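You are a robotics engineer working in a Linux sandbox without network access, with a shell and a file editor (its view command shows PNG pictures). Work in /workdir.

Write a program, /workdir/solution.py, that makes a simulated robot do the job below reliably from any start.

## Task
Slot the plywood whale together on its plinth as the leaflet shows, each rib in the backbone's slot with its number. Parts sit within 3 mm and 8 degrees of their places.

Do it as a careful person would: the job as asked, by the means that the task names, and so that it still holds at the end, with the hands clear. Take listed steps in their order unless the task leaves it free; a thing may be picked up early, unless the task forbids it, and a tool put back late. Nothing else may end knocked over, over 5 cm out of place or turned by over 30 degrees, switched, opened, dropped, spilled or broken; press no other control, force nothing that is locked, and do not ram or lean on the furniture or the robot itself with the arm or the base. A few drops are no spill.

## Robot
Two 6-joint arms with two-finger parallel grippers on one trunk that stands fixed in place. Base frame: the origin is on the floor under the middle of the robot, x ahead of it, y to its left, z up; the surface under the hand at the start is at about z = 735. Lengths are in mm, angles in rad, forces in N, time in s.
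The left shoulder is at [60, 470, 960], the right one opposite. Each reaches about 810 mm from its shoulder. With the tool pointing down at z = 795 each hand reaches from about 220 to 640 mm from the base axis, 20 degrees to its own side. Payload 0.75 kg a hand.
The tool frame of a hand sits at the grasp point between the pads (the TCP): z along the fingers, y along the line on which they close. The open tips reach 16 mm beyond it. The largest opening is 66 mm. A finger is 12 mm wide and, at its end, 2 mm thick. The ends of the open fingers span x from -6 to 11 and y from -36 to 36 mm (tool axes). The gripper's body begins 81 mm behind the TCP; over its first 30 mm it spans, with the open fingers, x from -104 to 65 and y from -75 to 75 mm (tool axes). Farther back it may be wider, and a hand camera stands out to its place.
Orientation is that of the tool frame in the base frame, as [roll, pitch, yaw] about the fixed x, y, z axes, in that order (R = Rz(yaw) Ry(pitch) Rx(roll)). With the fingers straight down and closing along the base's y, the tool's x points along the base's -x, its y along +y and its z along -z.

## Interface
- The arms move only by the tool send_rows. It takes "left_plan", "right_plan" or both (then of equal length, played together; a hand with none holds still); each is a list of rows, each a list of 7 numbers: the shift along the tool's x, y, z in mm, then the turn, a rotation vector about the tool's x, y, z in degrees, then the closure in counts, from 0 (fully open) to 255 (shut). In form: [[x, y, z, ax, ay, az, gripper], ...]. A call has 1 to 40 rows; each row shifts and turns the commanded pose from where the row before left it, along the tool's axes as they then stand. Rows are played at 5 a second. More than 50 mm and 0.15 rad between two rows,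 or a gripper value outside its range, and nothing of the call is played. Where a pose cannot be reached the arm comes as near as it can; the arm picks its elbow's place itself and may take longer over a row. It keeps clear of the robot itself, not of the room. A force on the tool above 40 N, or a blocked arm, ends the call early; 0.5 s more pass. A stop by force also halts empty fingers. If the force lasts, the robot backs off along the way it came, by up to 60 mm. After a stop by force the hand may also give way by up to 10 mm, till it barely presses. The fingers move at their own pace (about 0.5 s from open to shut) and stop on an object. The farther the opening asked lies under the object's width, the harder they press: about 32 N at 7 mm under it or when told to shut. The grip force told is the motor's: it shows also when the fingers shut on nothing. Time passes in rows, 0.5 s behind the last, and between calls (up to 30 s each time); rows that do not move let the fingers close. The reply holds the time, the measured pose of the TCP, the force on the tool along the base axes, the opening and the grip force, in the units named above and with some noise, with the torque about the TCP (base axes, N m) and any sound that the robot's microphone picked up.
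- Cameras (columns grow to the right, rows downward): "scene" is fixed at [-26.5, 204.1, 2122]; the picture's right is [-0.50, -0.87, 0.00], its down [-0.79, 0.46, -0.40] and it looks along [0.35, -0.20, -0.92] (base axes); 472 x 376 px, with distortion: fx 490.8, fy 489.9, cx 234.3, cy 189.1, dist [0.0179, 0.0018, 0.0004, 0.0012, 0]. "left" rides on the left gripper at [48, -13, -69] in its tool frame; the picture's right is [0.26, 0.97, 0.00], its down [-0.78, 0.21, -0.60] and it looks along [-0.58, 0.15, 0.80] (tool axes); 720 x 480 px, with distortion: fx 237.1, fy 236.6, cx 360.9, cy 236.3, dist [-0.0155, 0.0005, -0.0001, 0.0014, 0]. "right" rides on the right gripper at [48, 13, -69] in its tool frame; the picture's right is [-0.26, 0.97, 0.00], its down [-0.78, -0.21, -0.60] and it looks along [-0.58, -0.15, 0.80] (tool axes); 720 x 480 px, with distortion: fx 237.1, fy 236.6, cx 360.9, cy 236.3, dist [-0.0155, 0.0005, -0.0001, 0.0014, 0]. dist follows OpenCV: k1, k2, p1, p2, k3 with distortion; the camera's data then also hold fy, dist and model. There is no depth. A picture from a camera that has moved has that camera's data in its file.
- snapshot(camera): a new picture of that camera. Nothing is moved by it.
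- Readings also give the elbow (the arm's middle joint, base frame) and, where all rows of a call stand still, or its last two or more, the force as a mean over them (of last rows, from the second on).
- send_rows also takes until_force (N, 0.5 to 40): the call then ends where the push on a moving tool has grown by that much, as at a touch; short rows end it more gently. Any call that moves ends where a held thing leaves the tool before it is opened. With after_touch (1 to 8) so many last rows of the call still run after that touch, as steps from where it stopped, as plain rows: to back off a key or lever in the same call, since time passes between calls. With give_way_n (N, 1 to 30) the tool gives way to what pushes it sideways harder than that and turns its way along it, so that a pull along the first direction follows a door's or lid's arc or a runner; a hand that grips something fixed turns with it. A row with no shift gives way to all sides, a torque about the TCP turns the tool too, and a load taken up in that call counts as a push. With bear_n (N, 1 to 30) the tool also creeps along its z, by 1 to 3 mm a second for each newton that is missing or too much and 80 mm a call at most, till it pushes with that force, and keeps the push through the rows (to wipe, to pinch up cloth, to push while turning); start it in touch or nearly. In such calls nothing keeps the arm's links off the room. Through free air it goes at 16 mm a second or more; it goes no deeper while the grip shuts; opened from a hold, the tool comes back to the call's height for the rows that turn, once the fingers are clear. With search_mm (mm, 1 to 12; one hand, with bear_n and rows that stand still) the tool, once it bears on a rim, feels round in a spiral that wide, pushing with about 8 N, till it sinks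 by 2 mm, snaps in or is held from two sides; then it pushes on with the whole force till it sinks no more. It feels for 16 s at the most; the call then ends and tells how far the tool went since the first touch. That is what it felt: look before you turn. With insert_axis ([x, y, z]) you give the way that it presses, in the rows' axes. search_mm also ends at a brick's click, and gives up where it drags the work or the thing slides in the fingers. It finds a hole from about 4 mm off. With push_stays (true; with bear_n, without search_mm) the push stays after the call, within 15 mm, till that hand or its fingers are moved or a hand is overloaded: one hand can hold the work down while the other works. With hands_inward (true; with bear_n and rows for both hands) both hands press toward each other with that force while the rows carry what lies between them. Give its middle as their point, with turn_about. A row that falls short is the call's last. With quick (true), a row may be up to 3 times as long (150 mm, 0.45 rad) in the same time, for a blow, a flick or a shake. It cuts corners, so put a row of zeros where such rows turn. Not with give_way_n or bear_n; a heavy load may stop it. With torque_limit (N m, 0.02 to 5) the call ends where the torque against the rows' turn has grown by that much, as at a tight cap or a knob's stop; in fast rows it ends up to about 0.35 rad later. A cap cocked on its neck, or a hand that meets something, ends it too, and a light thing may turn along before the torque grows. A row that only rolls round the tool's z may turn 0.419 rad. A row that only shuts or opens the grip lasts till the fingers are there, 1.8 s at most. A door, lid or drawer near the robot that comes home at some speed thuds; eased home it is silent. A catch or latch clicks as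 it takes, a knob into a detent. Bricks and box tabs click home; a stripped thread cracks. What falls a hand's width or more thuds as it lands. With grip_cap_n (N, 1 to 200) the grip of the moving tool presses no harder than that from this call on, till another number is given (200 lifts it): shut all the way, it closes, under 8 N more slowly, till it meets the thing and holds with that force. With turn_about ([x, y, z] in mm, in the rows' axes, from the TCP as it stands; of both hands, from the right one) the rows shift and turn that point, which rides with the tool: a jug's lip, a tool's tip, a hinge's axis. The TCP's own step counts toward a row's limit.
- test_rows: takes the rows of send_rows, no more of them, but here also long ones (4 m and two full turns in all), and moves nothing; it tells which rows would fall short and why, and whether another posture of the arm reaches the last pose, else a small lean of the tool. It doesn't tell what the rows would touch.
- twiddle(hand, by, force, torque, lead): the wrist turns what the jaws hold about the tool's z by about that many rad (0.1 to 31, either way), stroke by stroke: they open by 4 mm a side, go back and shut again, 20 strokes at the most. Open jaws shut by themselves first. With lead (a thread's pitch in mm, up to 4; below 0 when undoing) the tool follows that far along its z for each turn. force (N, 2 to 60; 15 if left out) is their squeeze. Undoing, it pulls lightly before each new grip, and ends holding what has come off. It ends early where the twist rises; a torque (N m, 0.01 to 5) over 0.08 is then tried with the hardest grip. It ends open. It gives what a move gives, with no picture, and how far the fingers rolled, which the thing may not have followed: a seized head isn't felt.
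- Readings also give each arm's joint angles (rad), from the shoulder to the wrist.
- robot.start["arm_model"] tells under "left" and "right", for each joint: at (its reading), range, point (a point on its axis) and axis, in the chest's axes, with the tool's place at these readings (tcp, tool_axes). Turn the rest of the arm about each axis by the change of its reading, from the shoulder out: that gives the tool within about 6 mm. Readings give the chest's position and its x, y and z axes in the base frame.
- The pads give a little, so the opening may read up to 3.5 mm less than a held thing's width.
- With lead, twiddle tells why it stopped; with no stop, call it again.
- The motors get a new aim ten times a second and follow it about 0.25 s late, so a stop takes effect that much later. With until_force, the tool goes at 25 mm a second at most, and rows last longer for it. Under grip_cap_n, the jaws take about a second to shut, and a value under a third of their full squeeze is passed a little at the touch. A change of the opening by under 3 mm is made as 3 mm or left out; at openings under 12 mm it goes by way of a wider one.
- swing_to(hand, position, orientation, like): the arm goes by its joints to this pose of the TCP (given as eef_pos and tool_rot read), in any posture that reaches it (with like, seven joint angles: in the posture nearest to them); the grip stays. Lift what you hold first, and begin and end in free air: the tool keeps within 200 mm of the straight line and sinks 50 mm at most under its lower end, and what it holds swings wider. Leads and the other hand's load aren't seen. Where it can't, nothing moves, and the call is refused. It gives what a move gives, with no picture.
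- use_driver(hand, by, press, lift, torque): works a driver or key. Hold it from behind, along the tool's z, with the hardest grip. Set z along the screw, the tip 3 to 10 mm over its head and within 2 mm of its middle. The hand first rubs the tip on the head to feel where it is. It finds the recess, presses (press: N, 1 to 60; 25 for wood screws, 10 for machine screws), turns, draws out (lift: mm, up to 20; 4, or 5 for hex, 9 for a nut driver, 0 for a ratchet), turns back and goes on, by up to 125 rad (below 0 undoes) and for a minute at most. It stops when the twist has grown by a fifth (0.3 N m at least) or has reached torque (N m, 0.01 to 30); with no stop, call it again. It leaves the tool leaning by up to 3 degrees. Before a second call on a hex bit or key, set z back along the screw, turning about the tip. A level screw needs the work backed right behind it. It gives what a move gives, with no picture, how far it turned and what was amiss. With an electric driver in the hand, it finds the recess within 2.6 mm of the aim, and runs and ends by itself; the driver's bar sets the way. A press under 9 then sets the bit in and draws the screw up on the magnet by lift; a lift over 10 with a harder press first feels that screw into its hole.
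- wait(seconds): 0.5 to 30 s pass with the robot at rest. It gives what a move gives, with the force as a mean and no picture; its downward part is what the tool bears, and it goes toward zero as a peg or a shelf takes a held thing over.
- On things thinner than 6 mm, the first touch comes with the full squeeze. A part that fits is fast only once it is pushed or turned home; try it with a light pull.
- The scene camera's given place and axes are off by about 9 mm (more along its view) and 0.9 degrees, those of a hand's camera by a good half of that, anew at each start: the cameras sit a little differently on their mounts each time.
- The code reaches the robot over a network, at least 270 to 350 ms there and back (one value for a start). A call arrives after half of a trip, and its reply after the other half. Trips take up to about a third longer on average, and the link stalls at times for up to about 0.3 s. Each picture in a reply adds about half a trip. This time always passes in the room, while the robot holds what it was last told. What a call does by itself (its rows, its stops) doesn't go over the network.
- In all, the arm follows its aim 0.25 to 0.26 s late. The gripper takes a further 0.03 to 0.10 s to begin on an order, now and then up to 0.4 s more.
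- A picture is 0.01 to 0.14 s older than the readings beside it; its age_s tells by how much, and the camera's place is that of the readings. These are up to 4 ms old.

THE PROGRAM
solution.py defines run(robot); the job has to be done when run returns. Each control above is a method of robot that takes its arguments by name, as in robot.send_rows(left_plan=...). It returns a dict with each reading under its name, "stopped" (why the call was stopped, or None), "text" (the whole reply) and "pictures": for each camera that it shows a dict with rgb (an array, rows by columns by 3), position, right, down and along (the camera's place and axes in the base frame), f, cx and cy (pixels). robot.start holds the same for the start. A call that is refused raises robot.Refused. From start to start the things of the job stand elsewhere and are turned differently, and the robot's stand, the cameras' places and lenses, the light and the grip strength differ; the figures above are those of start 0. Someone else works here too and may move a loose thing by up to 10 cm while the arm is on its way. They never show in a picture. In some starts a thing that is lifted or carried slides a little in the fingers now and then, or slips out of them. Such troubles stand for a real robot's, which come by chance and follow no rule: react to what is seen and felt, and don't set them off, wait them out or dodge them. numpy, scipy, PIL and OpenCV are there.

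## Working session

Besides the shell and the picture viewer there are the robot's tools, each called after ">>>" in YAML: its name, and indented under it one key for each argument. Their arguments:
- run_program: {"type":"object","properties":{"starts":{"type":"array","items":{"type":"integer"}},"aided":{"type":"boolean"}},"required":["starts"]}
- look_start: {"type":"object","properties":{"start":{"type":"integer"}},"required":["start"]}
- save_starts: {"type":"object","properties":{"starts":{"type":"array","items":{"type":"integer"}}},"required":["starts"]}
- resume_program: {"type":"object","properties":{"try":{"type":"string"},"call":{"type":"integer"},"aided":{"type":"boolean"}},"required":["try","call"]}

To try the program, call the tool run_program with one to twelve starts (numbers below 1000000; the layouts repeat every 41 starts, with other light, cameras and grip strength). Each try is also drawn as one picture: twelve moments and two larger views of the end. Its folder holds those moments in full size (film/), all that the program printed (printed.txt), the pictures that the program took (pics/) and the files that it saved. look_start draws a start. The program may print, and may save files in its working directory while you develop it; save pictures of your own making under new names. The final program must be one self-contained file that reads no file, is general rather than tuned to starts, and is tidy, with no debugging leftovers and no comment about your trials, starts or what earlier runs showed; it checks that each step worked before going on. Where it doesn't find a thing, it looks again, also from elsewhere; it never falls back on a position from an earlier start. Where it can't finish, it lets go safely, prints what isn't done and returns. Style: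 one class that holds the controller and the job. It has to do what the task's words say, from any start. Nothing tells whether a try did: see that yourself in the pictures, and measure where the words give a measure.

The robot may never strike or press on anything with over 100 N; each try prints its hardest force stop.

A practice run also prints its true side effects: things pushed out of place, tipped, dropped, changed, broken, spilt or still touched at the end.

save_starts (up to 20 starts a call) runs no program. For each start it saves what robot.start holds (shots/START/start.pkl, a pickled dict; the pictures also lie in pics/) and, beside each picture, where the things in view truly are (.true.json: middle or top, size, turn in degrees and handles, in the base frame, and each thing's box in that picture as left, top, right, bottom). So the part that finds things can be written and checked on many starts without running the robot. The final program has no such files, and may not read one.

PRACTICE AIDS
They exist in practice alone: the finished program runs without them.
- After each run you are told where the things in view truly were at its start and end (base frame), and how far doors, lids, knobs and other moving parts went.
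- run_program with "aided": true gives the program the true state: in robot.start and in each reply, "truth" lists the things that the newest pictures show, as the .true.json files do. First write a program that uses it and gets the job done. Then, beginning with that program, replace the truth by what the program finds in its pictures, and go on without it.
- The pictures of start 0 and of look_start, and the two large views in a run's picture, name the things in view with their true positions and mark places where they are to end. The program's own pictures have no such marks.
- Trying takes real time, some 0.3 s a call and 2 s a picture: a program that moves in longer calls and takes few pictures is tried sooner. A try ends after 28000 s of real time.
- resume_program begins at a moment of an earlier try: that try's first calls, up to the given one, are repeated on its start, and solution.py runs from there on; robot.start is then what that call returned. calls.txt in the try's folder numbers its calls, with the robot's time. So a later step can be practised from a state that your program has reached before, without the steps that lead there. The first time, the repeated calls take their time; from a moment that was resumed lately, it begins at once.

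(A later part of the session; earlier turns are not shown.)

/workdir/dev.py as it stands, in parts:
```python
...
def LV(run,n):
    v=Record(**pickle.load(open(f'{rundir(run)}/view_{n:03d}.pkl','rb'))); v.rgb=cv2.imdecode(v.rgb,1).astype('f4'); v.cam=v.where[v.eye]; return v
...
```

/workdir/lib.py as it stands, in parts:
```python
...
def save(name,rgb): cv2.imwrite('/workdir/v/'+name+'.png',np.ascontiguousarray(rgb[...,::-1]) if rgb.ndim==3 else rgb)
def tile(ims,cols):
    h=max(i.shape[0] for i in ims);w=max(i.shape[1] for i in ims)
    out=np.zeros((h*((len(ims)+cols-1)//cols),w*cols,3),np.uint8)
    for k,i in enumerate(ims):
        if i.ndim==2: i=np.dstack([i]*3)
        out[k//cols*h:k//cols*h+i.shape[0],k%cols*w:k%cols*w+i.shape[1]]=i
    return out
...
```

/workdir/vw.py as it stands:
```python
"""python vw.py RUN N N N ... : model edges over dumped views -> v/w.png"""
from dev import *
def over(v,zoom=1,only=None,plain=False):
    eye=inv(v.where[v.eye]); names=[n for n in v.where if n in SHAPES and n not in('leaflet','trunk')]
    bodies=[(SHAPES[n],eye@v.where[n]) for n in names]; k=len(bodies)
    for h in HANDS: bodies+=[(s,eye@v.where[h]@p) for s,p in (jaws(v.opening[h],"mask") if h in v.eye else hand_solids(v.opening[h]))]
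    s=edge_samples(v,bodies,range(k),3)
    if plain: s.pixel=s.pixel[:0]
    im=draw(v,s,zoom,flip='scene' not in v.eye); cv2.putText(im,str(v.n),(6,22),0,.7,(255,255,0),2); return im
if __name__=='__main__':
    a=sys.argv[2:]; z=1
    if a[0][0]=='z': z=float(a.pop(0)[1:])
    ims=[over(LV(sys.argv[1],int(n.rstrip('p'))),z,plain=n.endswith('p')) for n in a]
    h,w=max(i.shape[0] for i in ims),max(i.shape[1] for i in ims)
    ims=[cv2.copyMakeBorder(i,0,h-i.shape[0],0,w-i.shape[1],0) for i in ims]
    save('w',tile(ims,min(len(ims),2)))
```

>>> run_program:
  starts: [87,95,96,97,98,100,101,127,130,135,140,128]
  aided: true

```text
start 87: the program ran to its end; ended at 3410 s after 1821 calls; force stops 0; side effects: none; picture: runs/036_start87/film.png
truly, at the start (base frame, mm): slotted plinth middle [494.0, 61.0, 745.0], turned -84.0 degrees; plywood leg middle [665.0, 424.0, 782.0], turned -80.0 degrees; plywood leg middle [709.0, -332.0, 782.0], turned -84.0 degrees; blue wave middle [399.0, 379.0, 757.0], turned -80.0 degrees; teal wave middle [494.0, -355.0, 757.0], turned -84.0 degrees; black name plate middle [440.0, -361.0, 756.0], turned -84.0 degrees; beige rib middle [460.0, 343.0, 772.0], turned -80.0 degrees; blue rib middle [513.0, 352.0, 776.0], turned -80.0 degrees; white flipper rib middle [559.0, 406.0, 779.0], turned -80.0 degrees; beige rib middle [620.0, 370.0, 780.0], turned -80.0 degrees; blue rib middle [604.0, 461.0, 779.0], turned -80.0 degrees; white rib middle [498.0, 442.0, 778.0], turned -80.0 degrees; beige rib middle [660.0, -384.0, 775.0], turned -84.0 degrees; blue rib middle [650.0, -292.0, 772.0], turned -84.0 degrees; white rib middle [597.0, -298.0, 769.0], turned -84.0 degrees; beige rib middle [553.0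, -395.0, 766.0], turned -84.0 degrees
truly, at the end (base frame, mm): slotted plinth middle [464.0, 64.0, 745.0], turned -86.0 degrees; plywood leg middle [458.0, 151.0, 786.0], turned -176.0 degrees; plywood leg middle [467.0, 32.0, 786.0], turned 4.0 degrees; blue wave middle [506.0, 145.0, 761.0], turned 94.0 degrees; teal wave middle [516.0, -11.0, 761.0], turned -86.0 degrees; black name plate middle [418.0, 0.0, 760.0], turned -86.0 degrees; beige rib middle [454.0, 211.0, 826.0], turned 4.0 degrees; blue rib middle [455.0, 187.0, 827.0], turned 4.0 degrees; white flipper rib middle [457.0, 164.0, 827.0], turned 4.0 degrees; beige rib middle [459.0, 139.0, 827.0], turned 4.0 degrees; blue rib middle [461.0, 116.0, 827.0], turned 4.0 degrees; white rib middle [462.0, 92.0, 827.0], turned 4.0 degrees; beige rib middle [464.0, 68.0, 827.0], turned 4.0 degrees; blue rib middle [466.0, 44.0, 826.0], turned 4.0 degrees; white rib middle [468.0, 20.0, 826.0], turned -176.0 degrees; beige rib middle [470.0, -4.0, 827.0], turned -176.0 degrees
The whale is built.

start 95: the program ran to its end; ended at 3022 s after 1618 calls; force stops 0; side effects: none; picture: runs/036_start95/film.png
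truly, at the start (base frame, mm): slotted plinth middle [433.0, -107.0, 745.0], turned -94.0 degrees; plywood leg middle [674.0, 271.0, 782.0], turned -90.0 degrees; plywood leg middle [571.0, -402.0, 782.0], turned -89.0 degrees; blue wave middle [404.0, 271.0, 757.0], turned -90.0 degrees; teal wave middle [355.0, -405.0, 757.0], turned -89.0 degrees; black name plate middle [301.0, -406.0, 756.0], turned -89.0 degrees; beige rib middle [458.0, 225.0, 772.0], turned -90.0 degrees; blue rib middle [512.0, 225.0, 776.0], turned -90.0 degrees; white flipper rib middle [566.0, 271.0, 779.0], turned -90.0 degrees; beige rib middle [620.0, 225.0, 780.0], turned -90.0 degrees; blue rib middle [620.0, 317.0, 779.0], turned -90.0 degrees; white rib middle [512.0, 317.0, 778.0], turned -90.0 degrees; beige rib middle [518.0, -449.0, 775.0], turned -89.0 degrees; blue rib middle [516.0, -357.0, 772.0], turned -89.0 degrees; white rib middle [462.0, -357.0, 769.0], turned -89.0 degrees; beige rib middle [410.0, -450.0, 766.0], turned -89.0 degrees
truly, at the end (base frame, mm): slotted plinth middle [434.0, -107.0, 745.0], turned -94.0 degrees; plywood leg middle [440.0, -20.0, 786.0], turned 176.0 degrees; plywood leg middle [432.0, -139.0, 786.0], turned -4.0 degrees; blue wave middle [486.0, -33.0, 761.0], turned 86.0 degrees; teal wave middle [475.0, -188.0, 761.0], turned -94.0 degrees; black name plate middle [380.0, -164.0, 760.0], turned -94.0 degrees; beige rib middle [444.0, 40.0, 826.0], turned -3.0 degrees; blue rib middle [442.0, 16.0, 827.0], turned -4.0 degrees; white flipper rib middle [441.0, -7.0, 827.0], turned -4.0 degrees; beige rib middle [439.0, -32.0, 827.0], turned -4.0 degrees; blue rib middle [438.0, -55.0, 827.0], turned -4.0 degrees; white rib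 middle [436.0, -79.0, 827.0], turned -4.0 degrees; beige rib middle [435.0, -103.0, 827.0], turned -4.0 degrees; blue rib middle [433.0, -127.0, 826.0], turned 177.0 degrees; white rib middle [431.0, -151.0, 826.0], turned 176.0 degrees; beige rib middle [430.0, -175.0, 827.0], turned 176.0 degrees
The whale is built.

start 96: the program ran to its end; ended at 3139 s after 1668 calls; force stops 0; side effects: none; picture: runs/036_start96/film.png
truly, at the start (base frame, mm): slotted plinth middle [411.0, 38.0, 745.0], turned -93.0 degrees; plywood leg middle [619.0, 426.0, 782.0], turned -88.0 degrees; plywood leg middle [560.0, -412.0, 782.0], turned -116.0 degrees; blue wave middle [349.0, 417.0, 757.0], turned -88.0 degrees; teal wave middle [367.0, -316.0, 757.0], turned -116.0 degrees; black name plate middle [319.0, -292.0, 756.0], turned -116.0 degrees; beige rib middle [405.0, 373.0, 772.0], turned -88.0 degrees; blue rib middle [459.0, 375.0, 776.0], turned -88.0 degrees; white flipper rib middle [511.0, 423.0, 779.0], turned -88.0 degrees; beige rib middle [567.0, 379.0, 780.0], turned -88.0 degrees; blue rib middle [564.0, 471.0, 779.0], turned -88.0 degrees; white rib middle [456.0, 467.0, 778.0], turned -88.0 degrees; beige rib middle [492.0, -429.0, 775.0], turned -116.0 degrees; blue rib middle [533.0, -347.0, 772.0], turned -116.0 degrees; white rib middle [484.0, -323.0, 769.0], turned -116.0 degrees; beige rib middle [395.0, -381.0, 766.0], turned -116.0 degrees
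truly, at the end (base frame, mm): slotted plinth middle [412.0, 38.0, 745.0], turned -93.0 degrees; blue wave middle [462.0, 114.0, 761.0], turned -93.0 degrees; teal wave middle [455.0, -42.0, 761.0], turned 88.0 degrees; black name plate middle [359.0, -19.0, 760.0], turned -93.0 degrees; beige rib middle [419.0, 186.0, 826.0], turned -3.0 degrees; blue rib middle [418.0, 162.0, 827.0], turned -3.0 degrees; white flipper rib middle [417.0, 138.0, 827.0], turned 177.0 degrees; beige rib middle [416.0, 114.0, 827.0], turned 177.0 degrees; blue rib middle [415.0, 90.0, 827.0], turned 177.0 degrees; white rib middle [414.0, 66.0, 827.0], turned 177.0 degrees; beige rib middle [412.0, 42.0, 827.0], turned 177.0 degrees; blue rib middle [411.0, 18.0, 826.0], turned 177.0 degrees; white rib middle [410.0, -6.0, 826.0], turned 177.0 degrees; beige rib middle [409.0, -30.0, 827.0], turned 177.0 degrees; blue rib middle [408.0, -54.0, 828.0], turned 177.0 degrees; white rib middle [407.0, -78.0, 830.0], turned 178.0 degrees
Trying again: the plinth is not to be found
Trying again: the teal wave is not where it was
The whale is built.

start 97: the program ran to its end; ended at 2952 s after 1652 calls; force stops 0; side effects: none; picture: runs/036_start97/film.png
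truly, at the start (base frame, mm): slotted plinth middle [432.0, 69.0, 745.0], turned -100.0 degrees; plywood leg middle [556.0, 520.0, 782.0], turned -75.0 degrees; plywood leg middle [674.0, -295.0, 782.0], turned -98.0 degrees; blue wave middle [295.0, 449.0, 757.0], turned -75.0 degrees; teal wave middle [459.0, -266.0, 757.0], turned -98.0 degrees; black name plate middle [406.0, -259.0, 756.0], turned -98.0 degrees; beige rib middle [360.0, 419.0, 772.0], turned -75.0 degrees; blue rib middle [412.0, 433.0, 776.0], turned -75.0 degrees; white flipper rib middle [452.0, 492.0, 779.0], turned -75.0 degrees; beige rib middle [516.0, 462.0, 780.0], turned -75.0 degrees; blue rib middle [492.0, 550.0, 779.0], turned -75.0 degrees; white rib middle [387.0, 522.0, 778.0], turned -75.0 degrees; beige rib middle [614.0, -333.0, 775.0], turned -98.0 degrees; blue rib middle [626.0, -242.0, 772.0], turned -98.0 degrees; white rib middle [573.0, -235.0, 769.0], turned -98.0 degrees; beige rib middle [507.0, -319.0, 766.0], turned -98.0 degrees
truly, at the end (base frame, mm): slotted plinth middle [432.0, 69.0, 745.0], turned -100.0 degrees; blue wave middle [492.0, 138.0, 761.0], turned 80.0 degrees; teal wave middle [465.0, -16.0, 761.0], turned -100.0 degrees; black name plate middle [372.0, 19.0, 760.0], turned -100.0 degrees; beige rib middle [457.0, 216.0, 826.0], turned -10.0 degrees; blue rib middle [453.0, 192.0, 827.0], turned 170.0 degrees; white flipper rib middle [449.0, 168.0, 827.0], turned 170.0 degrees; beige rib middle [445.0, 144.0, 827.0], turned -10.0 degrees; blue rib middle [441.0, 121.0, 827.0], turned -11.0 degrees; white rib middle [437.0, 97.0, 827.0], turned 170.0 degrees; beige rib middle [433.0, 74.0, 827.0], turned -10.0 degrees; blue rib middle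 [429.0, 50.0, 826.0], turned 170.0 degrees; white rib middle [425.0, 26.0, 826.0], turned -10.0 degrees; beige rib middle [420.0, 2.0, 827.0], turned 170.0 degrees; blue rib middle [417.0, -21.0, 828.0], turned -10.0 degrees; white rib middle [412.0, -45.0, 830.0], turned -10.0 degrees
The whale is built.

start 98: the program ran to its end; ended at 3047 s after 1670 calls; force stops 0; side effects: none; picture: runs/036_start98/film.png
truly, at the start (base frame, mm): slotted plinth middle [465.0, 66.0, 745.0], turned -91.0 degrees; plywood leg middle [706.0, 456.0, 782.0], turned -77.0 degrees; plywood leg middle [598.0, -335.0, 782.0], turned -91.0 degrees; blue wave middle [443.0, 395.0, 757.0], turned -77.0 degrees; teal wave middle [382.0, -331.0, 757.0], turned -91.0 degrees; black name plate middle [328.0, -330.0, 756.0], turned -91.0 degrees; beige rib middle [506.0, 363.0, 772.0], turned -77.0 degrees; blue rib middle [558.0, 375.0, 776.0], turned -77.0 degrees; white flipper rib middle [601.0, 432.0, 779.0], turned -77.0 degrees; beige rib middle [664.0, 399.0, 780.0], turned -77.0 degrees; blue rib middle [643.0, 489.0, 779.0], turned -77.0 degrees; white rib middle [538.0, 465.0, 778.0], turned -77.0 degrees; beige rib middle [543.0, -380.0, 775.0], turned -91.0 degrees; blue rib middle [545.0, -288.0, 772.0], turned -91.0 degrees; white rib middle [491.0, -287.0, 769.0], turned -91.0 degrees; beige rib middle [435.0, -378.0, 766.0], turned -91.0 degrees
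truly, at the end (base frame, mm): slotted plinth middle [465.0, 66.0, 745.0], turned -91.0 degrees; plywood leg middle [467.0, 154.0, 786.0], turned 178.0 degrees; plywood leg middle [464.0, 34.0, 786.0], turned 179.0 degrees; blue wave middle [514.0, 143.0, 761.0], turned 89.0 degrees; teal wave middle [510.0, -13.0, 761.0], turned 89.0 degrees; black name plate middle [413.0, 7.0, 760.0], turned -91.0 degrees; beige rib middle [469.0, 214.0, 826.0], turned -1.0 degrees; blue rib middle [468.0, 190.0, 827.0], turned 179.0 degrees; white flipper rib middle [468.0, 166.0, 827.0], turned -1.0 degrees; beige rib middle [467.0, 142.0, 827.0], turned -1.0 degrees; blue rib middle [466.0, 118.0, 827.0], turned -2.0 degrees; white rib middle [466.0, 94.0, 827.0], turned -1.0 degrees; beige rib middle [465.0, 70.0, 827.0], turned -2.0 degrees; blue rib middle [465.0, 46.0, 826.0], turned 179.0 degrees; white rib middle [464.0, 22.0, 826.0], turned 179.0 degrees; beige rib middle [463.0, -2.0, 827.0], turned -1.0 degrees
The whale is built.

start 100: the program ran to its end; ended at 2933 s after 1598 calls; force stops 0; side effects: none; picture: runs/036_start100/film.png
truly, at the start (base frame, mm): slotted plinth middle [440.0, 20.0, 745.0], turned -84.0 degrees; plywood leg middle [601.0, 350.0, 782.0], turned -89.0 degrees; plywood leg middle [612.0, -422.0, 782.0], turned -106.0 degrees; blue wave middle [331.0, 347.0, 757.0], turned -89.0 degrees; teal wave middle [405.0, -362.0, 757.0], turned -106.0 degrees; black name plate middle [353.0, -347.0, 756.0], turned -106.0 degrees; beige rib middle [386.0, 302.0, 772.0], turned -89.0 degrees; blue rib middle [440.0, 302.0, 776.0], turned -89.0 degrees; white flipper rib middle [493.0, 349.0, 779.0], turned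 -89.0 degrees; beige rib middle [548.0, 304.0, 780.0], turned -89.0 degrees; blue rib middle [547.0, 396.0, 779.0], turned -89.0 degrees; white rib middle [439.0, 394.0, 778.0], turned -89.0 degrees; beige rib middle [548.0, -451.0, 775.0], turned -106.0 degrees; blue rib middle [573.0, -363.0, 772.0], turned -106.0 degrees; white rib middle [521.0, -348.0, 769.0], turned -106.0 degrees; beige rib middle [444.0, -421.0, 766.0], turned -106.0 degrees
truly, at the end (base frame, mm): slotted plinth middle [440.0, 20.0, 745.0], turned -84.0 degrees; plywood leg middle [432.0, 107.0, 786.0], turned 6.0 degrees; plywood leg middle [444.0, -12.0, 786.0], turned -174.0 degrees; blue wave middle [480.0, 102.0, 761.0], turned 96.0 degrees; teal wave middle [495.0, -53.0, 761.0], turned 96.0 degrees; black name plate middle [396.0, -44.0, 760.0], turned -85.0 degrees; beige rib middle [426.0, 167.0, 826.0], turned 6.0 degrees; blue rib middle [429.0, 143.0, 827.0], turned -174.0 degrees; white flipper rib middle [431.0, 119.0, 827.0], turned 6.0 degrees; beige rib middle [433.0, 95.0, 827.0], turned 6.0 degrees; blue rib middle [436.0, 72.0, 827.0], turned 5.0 degrees; white rib middle [438.0, 48.0, 827.0], turned 6.0 degrees; beige rib middle [441.0, 24.0, 827.0], turned -175.0 degrees; blue rib middle [443.0, 0.0, 826.0], turned -174.0 degrees; white rib middle [445.0, -24.0, 826.0], turned -174.0 degrees; beige rib middle [447.0, -48.0, 827.0], turned -174.0 degrees
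The whale is built.

start 101: the program ran to its end; ended at 3096 s after 1636 calls; force stops 0; side effects: none; picture: runs/036_start101/film.png
truly, at the start (base frame, mm): slotted plinth middle [442.0, -16.0, 745.0], turned -88.0 degrees; plywood leg middle [679.0, 352.0, 782.0], turned -77.0 degrees; plywood leg middle [640.0, -455.0, 782.0], turned -104.0 degrees; blue wave middle [416.0, 289.0, 757.0], turned -77.0 degrees; teal wave middle [430.0, -405.0, 757.0], turned -104.0 degrees; black name plate middle [377.0, -392.0, 756.0], turned -104.0 degrees; beige rib middle [480.0, 257.0, 772.0], turned -77.0 degrees; blue rib middle [532.0, 269.0, 776.0], turned -77.0 degrees; white flipper rib middle [574.0, 327.0, 779.0], turned -77.0 degrees; beige rib middle [637.0, 295.0, 780.0], turned -77.0 degrees; blue rib middle [616.0, 384.0, 779.0], turned -77.0 degrees; white rib middle [511.0, 359.0, 778.0], turned -77.0 degrees; beige rib middle [577.0, -487.0, 775.0], turned -104.0 degrees; blue rib middle [598.0, -398.0, 772.0], turned -104.0 degrees; white rib middle [546.0, -385.0, 769.0], turned -104.0 degrees; beige rib middle [472.0, -462.0, 766.0], turned -104.0 degrees
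truly, at the end (base frame, mm): slotted plinth middle [441.0, -16.0, 745.0], turned -88.0 degrees; plywood leg middle [439.0, 72.0, 786.0], turned -178.0 degrees; plywood leg middle [443.0, -48.0, 786.0], turned -178.0 degrees; blue wave middle [486.0, 63.0, 761.0], turned 92.0 degrees; teal wave middle [491.0, -93.0, 761.0], turned -88.0 degrees; black name plate middle [393.0, -78.0, 760.0], turned -88.0 degrees; beige rib middle [437.0, 132.0, 826.0], turned 2.0 degrees; blue rib middle [438.0, 108.0, 827.0], turned 2.0 degrees; white flipper rib middle [439.0, 84.0, 827.0], turned 1.0 degrees; beige rib middle [440.0, 59.0, 827.0], turned 2.0 degrees; blue rib middle [441.0, 36.0, 827.0], turned 1.0 degrees; white rib middle [441.0, 12.0, 827.0], turned 2.0 degrees; beige rib middle [442.0, -13.0, 827.0], turned -178.0 degrees; blue rib middle [443.0, -36.0, 826.0], turned -178.0 degrees; white rib middle [443.0, -61.0, 826.0], turned 2.0 degrees; beige rib middle [444.0, -85.0, 827.0], turned -178.0 degrees
The whale is built.

start 127: the program ran to its end; ended at 3024 s after 1688 calls; force stops 0; side effects: none; picture: runs/036_start127/film.png
truly, at the start (base frame, mm): slotted plinth middle [532.0, 50.0, 745.0], turned -87.0 degrees; plywood leg middle [702.0, 447.0, 782.0], turned -86.0 degrees; plywood leg middle [671.0, -290.0, 782.0], turned -93.0 degrees; blue wave middle [432.0, 428.0, 757.0], turned -86.0 degrees; teal wave middle [456.0, -281.0, 757.0], turned -93.0 degrees; black name plate middle [402.0, -279.0, 756.0], turned -93.0 degrees; beige rib middle [489.0, 386.0, 772.0], turned -86.0 degrees; blue rib middle [543.0, 390.0, 776.0], turned -86.0 degrees; white flipper rib middle [594.0, 439.0, 779.0], turned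 -86.0 degrees; beige rib middle [651.0, 397.0, 780.0], turned -86.0 degrees; blue rib middle [645.0, 489.0, 779.0], turned -86.0 degrees; white rib middle [537.0, 482.0, 778.0], turned -86.0 degrees; beige rib middle [615.0, -334.0, 775.0], turned -93.0 degrees; blue rib middle [619.0, -242.0, 772.0], turned -93.0 degrees; white rib middle [565.0, -240.0, 769.0], turned -93.0 degrees; beige rib middle [508.0, -329.0, 766.0], turned -93.0 degrees
truly, at the end (base frame, mm): slotted plinth middle [506.0, 38.0, 745.0], turned -89.0 degrees; plywood leg middle [504.0, 126.0, 786.0], turned -179.0 degrees; plywood leg middle [507.0, 6.0, 786.0], turned 1.0 degrees; blue wave middle [552.0, 117.0, 761.0], turned 91.0 degrees; teal wave middle [555.0, -38.0, 761.0], turned -89.0 degrees; black name plate middle [457.0, -23.0, 760.0], turned -89.0 degrees; beige rib middle [503.0, 186.0, 826.0], turned 1.0 degrees; blue rib middle [504.0, 162.0, 827.0], turned -179.0 degrees; white flipper rib middle [504.0, 138.0, 827.0], turned 2.0 degrees; beige rib middle [505.0, 114.0, 827.0], turned 1.0 degrees; blue rib middle [505.0, 90.0, 827.0], turned 0.0 degrees; white rib middle [506.0, 66.0, 827.0], turned 1.0 degrees; beige rib middle [507.0, 42.0, 827.0], turned 180.0 degrees; blue rib middle [507.0, 19.0, 826.0], turned -179.0 degrees; white rib middle [508.0, -6.0, 826.0], turned -179.0 degrees; beige rib middle [508.0, -29.0, 827.0], turned -179.0 degrees
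The whale is built.

start 130: the program ran to its end; ended at 3608 s after 1932 calls; force stops 0; side effects: none; picture: runs/036_start130/film.png
truly, at the start (base frame, mm): slotted plinth middle [520.0, 147.0, 745.0], turned -88.0 degrees; plywood leg middle [742.0, 491.0, 782.0], turned -86.0 degrees; plywood leg middle [713.0, -288.0, 782.0], turned -97.0 degrees; blue wave middle [473.0, 471.0, 757.0], turned -86.0 degrees; teal wave middle [499.0, -263.0, 757.0], turned -97.0 degrees; black name plate middle [445.0, -256.0, 756.0], turned -97.0 degrees; beige rib middle [530.0, 429.0, 772.0], turned -86.0 degrees; blue rib middle [584.0, 433.0, 776.0], turned -86.0 degrees; white flipper rib middle [635.0, 483.0, 779.0], turned -86.0 degrees; beige rib middle [692.0, 441.0, 780.0], turned -86.0 degrees; blue rib middle [685.0, 532.0, 779.0], turned -86.0 degrees; white rib middle [578.0, 525.0, 778.0], turned -86.0 degrees; beige rib middle [654.0, -327.0, 775.0], turned -97.0 degrees; blue rib middle [665.0, -236.0, 772.0], turned -97.0 degrees; white rib middle [611.0, -229.0, 769.0], turned -97.0 degrees; beige rib middle [547.0, -315.0, 766.0], turned -97.0 degrees
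truly, at the end (base frame, mm): slotted plinth middle [489.0, 151.0, 745.0], turned -90.0 degrees; plywood leg middle [489.0, 239.0, 786.0], turned -180.0 degrees; plywood leg middle [489.0, 119.0, 786.0], turned 0.0 degrees; blue wave middle [536.0, 229.0, 761.0], turned -90.0 degrees; teal wave middle [536.0, 73.0, 761.0], turned -90.0 degrees; black name plate middle [439.0, 91.0, 760.0], turned -90.0 degrees; beige rib middle [489.0, 299.0, 826.0], turned 0.0 degrees; blue rib middle [489.0, 275.0, 827.0], turned 180.0 degrees; white flipper rib middle [489.0, 251.0, 827.0], turned 0.0 degrees; beige rib middle [489.0, 227.0, 827.0], turned 0.0 degrees; blue rib middle [489.0, 203.0, 827.0], turned 0.0 degrees; white rib middle [489.0, 179.0, 827.0], turned 180.0 degrees; beige rib middle [489.0, 155.0, 827.0], turned 0.0 degrees; blue rib middle [488.0, 131.0, 826.0], turned 0.0 degrees; white rib middle [488.0, 107.0, 826.0], turned 0.0 degrees; beige rib middle [488.0, 83.0, 827.0], turned -1.0 degrees
The whale is built.

start 135: the program ran to its end; ended at 3235 s after 1811 calls; force stops 0; side effects: none; picture: runs/036_start135/film.png
truly, at the start (base frame, mm): slotted plinth middle [517.0, 62.0, 745.0], turned -94.0 degrees; plywood leg middle [760.0, 480.0, 782.0], turned -91.0 degrees; plywood leg middle [712.0, -285.0, 782.0], turned -84.0 degrees; blue wave middle [490.0, 483.0, 757.0], turned -91.0 degrees; teal wave middle [497.0, -308.0, 757.0], turned -84.0 degrees; black name plate middle [443.0, -314.0, 756.0], turned -84.0 degrees; beige rib middle [544.0, 436.0, 772.0], turned -91.0 degrees; blue rib middle [598.0, 435.0, 776.0], turned -91.0 degrees; white flipper rib middle [652.0, 481.0, 779.0], turned -91.0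 degrees; beige rib middle [706.0, 434.0, 780.0], turned -91.0 degrees; blue rib middle [707.0, 526.0, 779.0], turned -91.0 degrees; white rib middle [599.0, 527.0, 778.0], turned -91.0 degrees; beige rib middle [663.0, -336.0, 775.0], turned -84.0 degrees; blue rib middle [653.0, -245.0, 772.0], turned -84.0 degrees; white rib middle [599.0, -251.0, 769.0], turned -84.0 degrees; beige rib middle [555.0, -348.0, 766.0], turned -84.0 degrees
truly, at the end (base frame, mm): slotted plinth middle [502.0, 56.0, 745.0], turned -95.0 degrees; plywood leg middle [510.0, 143.0, 786.0], turned 175.0 degrees; plywood leg middle [499.0, 24.0, 786.0], turned -5.0 degrees; blue wave middle [556.0, 129.0, 761.0], turned 85.0 degrees; teal wave middle [542.0, -26.0, 761.0], turned -95.0 degrees; black name plate middle [446.0, 0.0, 760.0], turned -96.0 degrees; beige rib middle [516.0, 204.0, 826.0], turned -6.0 degrees; blue rib middle [514.0, 180.0, 827.0], turned 175.0 degrees; white flipper rib middle [512.0, 156.0, 827.0], turned 175.0 degrees; beige rib middle [510.0, 131.0, 827.0], turned 175.0 degrees; blue rib middle [507.0, 108.0, 827.0], turned 174.0 degrees; white rib middle [505.0, 84.0, 827.0], turned 175.0 degrees; beige rib middle [502.0, 60.0, 827.0], turned 175.0 degrees; blue rib middle [501.0, 36.0, 826.0], turned -5.0 degrees; white rib middle [498.0, 12.0, 826.0], turned 175.0 degrees; beige rib middle [496.0, -12.0, 827.0], turned 175.0 degrees
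The whale is built.

start 140: the program ran to its end; ended at 3679 s after 2002 calls; force stops 0; side effects: none; picture: runs/036_start140/film.png
truly, at the start (base frame, mm): slotted plinth middle [532.0, 113.0, 745.0], turned -94.0 degrees; plywood leg middle [681.0, 458.0, 782.0], turned -86.0 degrees; plywood leg middle [728.0, -259.0, 782.0], turned -79.0 degrees; blue wave middle [412.0, 440.0, 757.0], turned -86.0 degrees; teal wave middle [516.0, -301.0, 757.0], turned -79.0 degrees; black name plate middle [463.0, -311.0, 756.0], turned -79.0 degrees; beige rib middle [469.0, 398.0, 772.0], turned -86.0 degrees; blue rib middle [522.0, 401.0, 776.0], turned -86.0 degrees; white flipper rib middle [573.0, 451.0, 779.0], turned -86.0 degrees; beige rib middle [630.0, 408.0, 780.0], turned -86.0 degrees; blue rib middle [624.0, 500.0, 779.0], turned -86.0 degrees; white rib middle [516.0, 493.0, 778.0], turned -86.0 degrees; beige rib middle [684.0, -314.0, 775.0], turned -79.0 degrees; blue rib middle [666.0, -224.0, 772.0], turned -79.0 degrees; white rib middle [613.0, -235.0, 769.0], turned -79.0 degrees; beige rib middle [578.0, -335.0, 766.0], turned -79.0 degrees
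truly, at the end (base frame, mm): slotted plinth middle [501.0, 121.0, 745.0], turned -95.0 degrees; blue wave middle [554.0, 194.0, 761.0], turned 85.0 degrees; teal wave middle [541.0, 39.0, 761.0], turned -95.0 degrees; black name plate middle [446.0, 66.0, 760.0], turned -95.0 degrees; beige rib middle [514.0, 269.0, 826.0], turned -5.0 degrees; blue rib middle [512.0, 244.0, 827.0], turned -5.0 degrees; white flipper rib middle [510.0, 221.0, 827.0], turned -5.0 degrees; beige rib middle [508.0, 196.0, 827.0], turned -5.0 degrees; blue rib middle [506.0, 173.0, 827.0], turned -5.0 degrees; white rib middle [504.0, 149.0, 827.0], turned -4.0 degrees; beige rib middle [502.0, 125.0, 827.0], turned -5.0 degrees; blue rib middle [500.0, 101.0, 826.0], turned 175.0 degrees; white rib middle [498.0, 77.0, 826.0], turned -5.0 degrees; beige rib middle [496.0, 53.0, 827.0], turned 176.0 degrees; blue rib middle [493.0, 29.0, 828.0], turned -5.0 degrees; white rib middle [491.0, 5.0, 830.0], turned -5.0 degrees
The whale is built.

start 128: the program ran to its end; ended at 3645 s after 1850 calls; force stops 0; side effects: none; picture: runs/036_start128/film.png
truly, at the start (base frame, mm): slotted plinth middle [494.0, 61.0, 745.0], turned -84.0 degrees; plywood leg middle [665.0, 424.0, 782.0], turned -80.0 degrees; plywood leg middle [709.0, -332.0, 782.0], turned -84.0 degrees; blue wave middle [399.0, 379.0, 757.0], turned -80.0 degrees; teal wave middle [494.0, -355.0, 757.0], turned -84.0 degrees; black name plate middle [440.0, -361.0, 756.0], turned -84.0 degrees; beige rib middle [460.0, 343.0, 772.0], turned -80.0 degrees; blue rib middle [513.0, 352.0, 776.0], turned -80.0 degrees; white flipper rib middle [559.0, 406.0, 779.0], turned -80.0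 degrees; beige rib middle [620.0, 370.0, 780.0], turned -80.0 degrees; blue rib middle [604.0, 461.0, 779.0], turned -80.0 degrees; white rib middle [498.0, 442.0, 778.0], turned -80.0 degrees; beige rib middle [660.0, -384.0, 775.0], turned -84.0 degrees; blue rib middle [650.0, -292.0, 772.0], turned -84.0 degrees; white rib middle [597.0, -298.0, 769.0], turned -84.0 degrees; beige rib middle [553.0, -395.0, 766.0], turned -84.0 degrees
truly, at the end (base frame, mm): slotted plinth middle [465.0, 65.0, 745.0], turned -85.0 degrees; plywood leg middle [458.0, 152.0, 786.0], turned -175.0 degrees; blue wave middle [505.0, 147.0, 761.0], turned 95.0 degrees; teal wave middle [519.0, -9.0, 761.0], turned -85.0 degrees; black name plate middle [421.0, 1.0, 760.0], turned -85.0 degrees; beige rib middle [453.0, 212.0, 826.0], turned 5.0 degrees; blue rib middle [455.0, 188.0, 827.0], turned -175.0 degrees; white flipper rib middle [457.0, 164.0, 827.0], turned 5.0 degrees; beige rib middle [459.0, 140.0, 827.0], turned 5.0 degrees; blue rib middle [461.0, 116.0, 827.0], turned 5.0 degrees; white rib middle [463.0, 92.0, 827.0], turned 5.0 degrees; beige rib middle [465.0, 68.0, 827.0], turned 6.0 degrees; blue rib middle [468.0, 44.0, 826.0], turned 5.0 degrees; white rib middle [469.0, 20.0, 826.0], turned -174.0 degrees; beige rib middle [472.0, -3.0, 827.0], turned -175.0 degrees; blue rib middle [474.0, -28.0, 828.0], turned -175.0 degrees
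Trying again: the plinth is not to be found
Trying again: the rest is not to be found
Trying again: the plinth is not to be found
The whale is built.
```

```bash
cd /workdir; for s in 96 128; do grep "^found\|^locate\|!!" runs/036_start$s/log.txt | head -34 | sed -E 's/ +/ /g' | cut -c1-110; echo; done; grep -h "^locate" runs/03[46]_*/log.txt | sed -E 's/\] .*//; s/locate //; s/ rack/rack/; s/\[//' | awk '{m=0; for(i=2;i<=NF;i++) if($i>m)m=$i; if(m<0.85) print}' | head -30
```

```text
found plinth 0.28 [630.71 54.72 735. 0. 0. -60.5 ]
found rest 0.13 [884.27 53.08 735. 0. 0. -51.59]
found block 0.61 [274.95 -4.79 735. 0. 0. -61.83]
found left rack 0.6 [486.6 463.73 735. 0. 0. -88.73]
found right rack 0.16 [ 871.28 -171.89 735. 0. 0. -49.25]
locate plinth [0.16 0.16] [-99.74 39.13 0. 0. 0. -31. ]
locate plinth [0.15 0.14] [33.04 4.5 0. 0. 0. 1.5 ]
locate plinth [0.17 0.18] [-98.38 35.82 0. 0. 0. -31. ]
!! TROUBLE in locate Trouble the plinth is not to be found
found rest 0.31 [586.7 125.75 735. 0. 0. -83.5 ]
found block 0.84 [280.51 3.47 735. -0. -0. -97. ]
found left rack 0.6 [488.69 456.57 735. 0. 0. -88.5 ]
found right rack 0.86 [ 445.46 -297.9 735. -0. -0. -116.5 ]
locate plinth [0.29 0.86] [-19. -45.02 0. 0. 0. -5. ]
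locate left rack [0.24 0.98] [34.5 -7.5 0. 0. 0. 0. ]
locate plinth [0.98 0.98] [16.77 -1.47 0. 0. 0. 2. ]
locate right rack [0.93 0.92] [25.54 21. 0. 0. 0. 1.5 ]
locate rest [0.95 0.54 0.96 0.95 0.55 0.58] [ 9. 3. 0. 0. 0. -0.]
locate block [0.96 0.96] [-2.97 -2.96 0. 0. 0. 1.5 ]
!! TROUBLE in grip Trouble the teal wave is not where it was
found again plinth 0.22 [18.18 18.18 0. 0. 0. 0. ]
found again rest 0.34 [ -45.28 -132.88 0. 0. 0. -45. ]
found again block 0.87 [17.98 17.98 0. 0. 0. 0. ]
found again left rack 0.61 [16.61 13.85 0. 0. 0. 0. ]
found again right rack 0.9 [14.17 28.34 0. 0. 0. -0. ]
locate block [0.12 0.97] [-18. -16.5 0. 0. 0. -1.5]
locate left rack [0.98 0.98] [-16.5 -13.5 0. 0. 0. -0. ]
locate right rack [0.31 0.95] [-13.5 -27. 0. 0. 0. 0. ]

found plinth 0.37 [238.05 154.27 735. 0. 0. -90. ]
found rest 0.31 [288.54 269.59 735. 0. 0. -68.97]
found block 0.33 [ 0.3 232.03 735. -0. -0. -110.35]
found left rack 0.11 [494.91 505.55 735. 0. 0. -61.31]
found right rack 0.19 [415.46 -73.89 735. 0. 0. -65.34]
locate plinth [0.17 0.15] [34.5 7.5 0. 0. 0. -0. ]
locate plinth [0.21 0.05] [-135.14 33.79 0. 0. 0. -3. ]
locate plinth [0.22 0.04] [-133.07 54.51 0. 0. 0. -0. ]
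!! TROUBLE in locate Trouble the plinth is not to be found
found rest 0.21 [635.28 164.82 735. 0. 0. -83.5 ]
found block 0.37 [222.56 51.47 735. 0. 0. -87. ]
found left rack 0.45 [540.18 370.01 735. 0. 0. -80. ]
found right rack 0.75 [ 590.09 -416.85 735. 0. 0. -82. ]
locate plinth [0.29 0.98] [-61.51 37.89 0. 0. 0. 10. ]
locate left rack [0.92 0.92] [-24. 1.5 0. 0. 0. 0. ]
locate plinth [0.92 0.93] [-19.87 4.28 0. 0. 0. 2. ]
locate right rack [0.04 0.81] [-51. -13.5 0. 0. 0. -1.5]
locate rest [0.24 0.19 0.26 0.52 0.47 0.57] [134.95 -13.97 0. 0. 0. -11.5 ]
locate rest [0.1 0.08 0.1 0.09 0.1 0.12] [149.36 -66.2 0. 0. 0. 28. ]
locate rest [0.16 0.16 0.21 0.42 0.35 0.46] [135.81 -11.54 0. 0. 0. -13.5 ]
!! TROUBLE in locate Trouble the rest is not to be found
found plinth 0.35 [241.26 175.06 735. 0. 0. -90. ]
found block 0.34 [ -7.91 255.16 735. -0. -0. -110.49]
found left rack 0.1 [105.98 478.76 735. 0. 0. -48.47]
found right rack 0.2 [412.69 -49.71 735. 0. 0. -65.49]
locate plinth [0.2 0.2] [49.83 1.66 0. 0. 0. -5. ]
locate plinth [0.05 0.04] [-132.75 35. 0. 0. 0. -8. ]
locate plinth [0.05 0.06] [-100.66 45.84 0. 0. 0. -5. ]
!! TROUBLE in locate Trouble the plinth is not to be found
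found rest 0.15 [606.75 -77.44 735. 0. 0. -82. ]
found block 0.38 [216.31 85.01 735. 0. 0. -87. ]
found left rack 0.43 [533.41 399.24 735. 0. 0. -80. ]
found right rack 0.77 [ 576.31 -369.6 735. 0. 0. -83.5 ]
locate plinth [0.2 0.98] [-37.6 34.35 0. 0. 0. 6.5 ]

rightrack 0.84 0.84
rightrack 0.21 0.84
rest 0.83 0.83 0.48 0.83 0.52 0.48
plinth 0.82 0.82
plinth 0.17 0.15
plinth 0.21 0.05
plinth 0.22 0.04
rightrack 0.04 0.81
rest 0.24 0.19 0.26 0.52 0.47 0.57
rest 0.1  0.08 0.1  0.09 0.1  0.12
rest 0.16 0.16 0.21 0.42 0.35 0.46
plinth 0.2 0.2
plinth 0.05 0.04
plinth 0.05 0.06
rightrack 0.82 0.82
rest 0.19 0.18 0.25 0.82 0.82 0.53
block 0.08 0.4 
plinth 0.84 0.84
plinth 0.82 0.82
plinth 0.16 0.16
plinth 0.15 0.14
plinth 0.17 0.18
```

```bash
cd /workdir && export OMP_NUM_THREADS=1 && python - <<'E'
from vw import *
ims=[]
for r in ('036_start96','036_start128','036_start95','034_start85'):
    v=LV(r,6); print(v.eye); ims.append(cv2.resize(v.rgb.astype('u1'),None,fx=1.5,fy=1.5))
save('w',tile(ims,2))
E
```

```text
scene camera
scene camera
scene camera
scene camera
```

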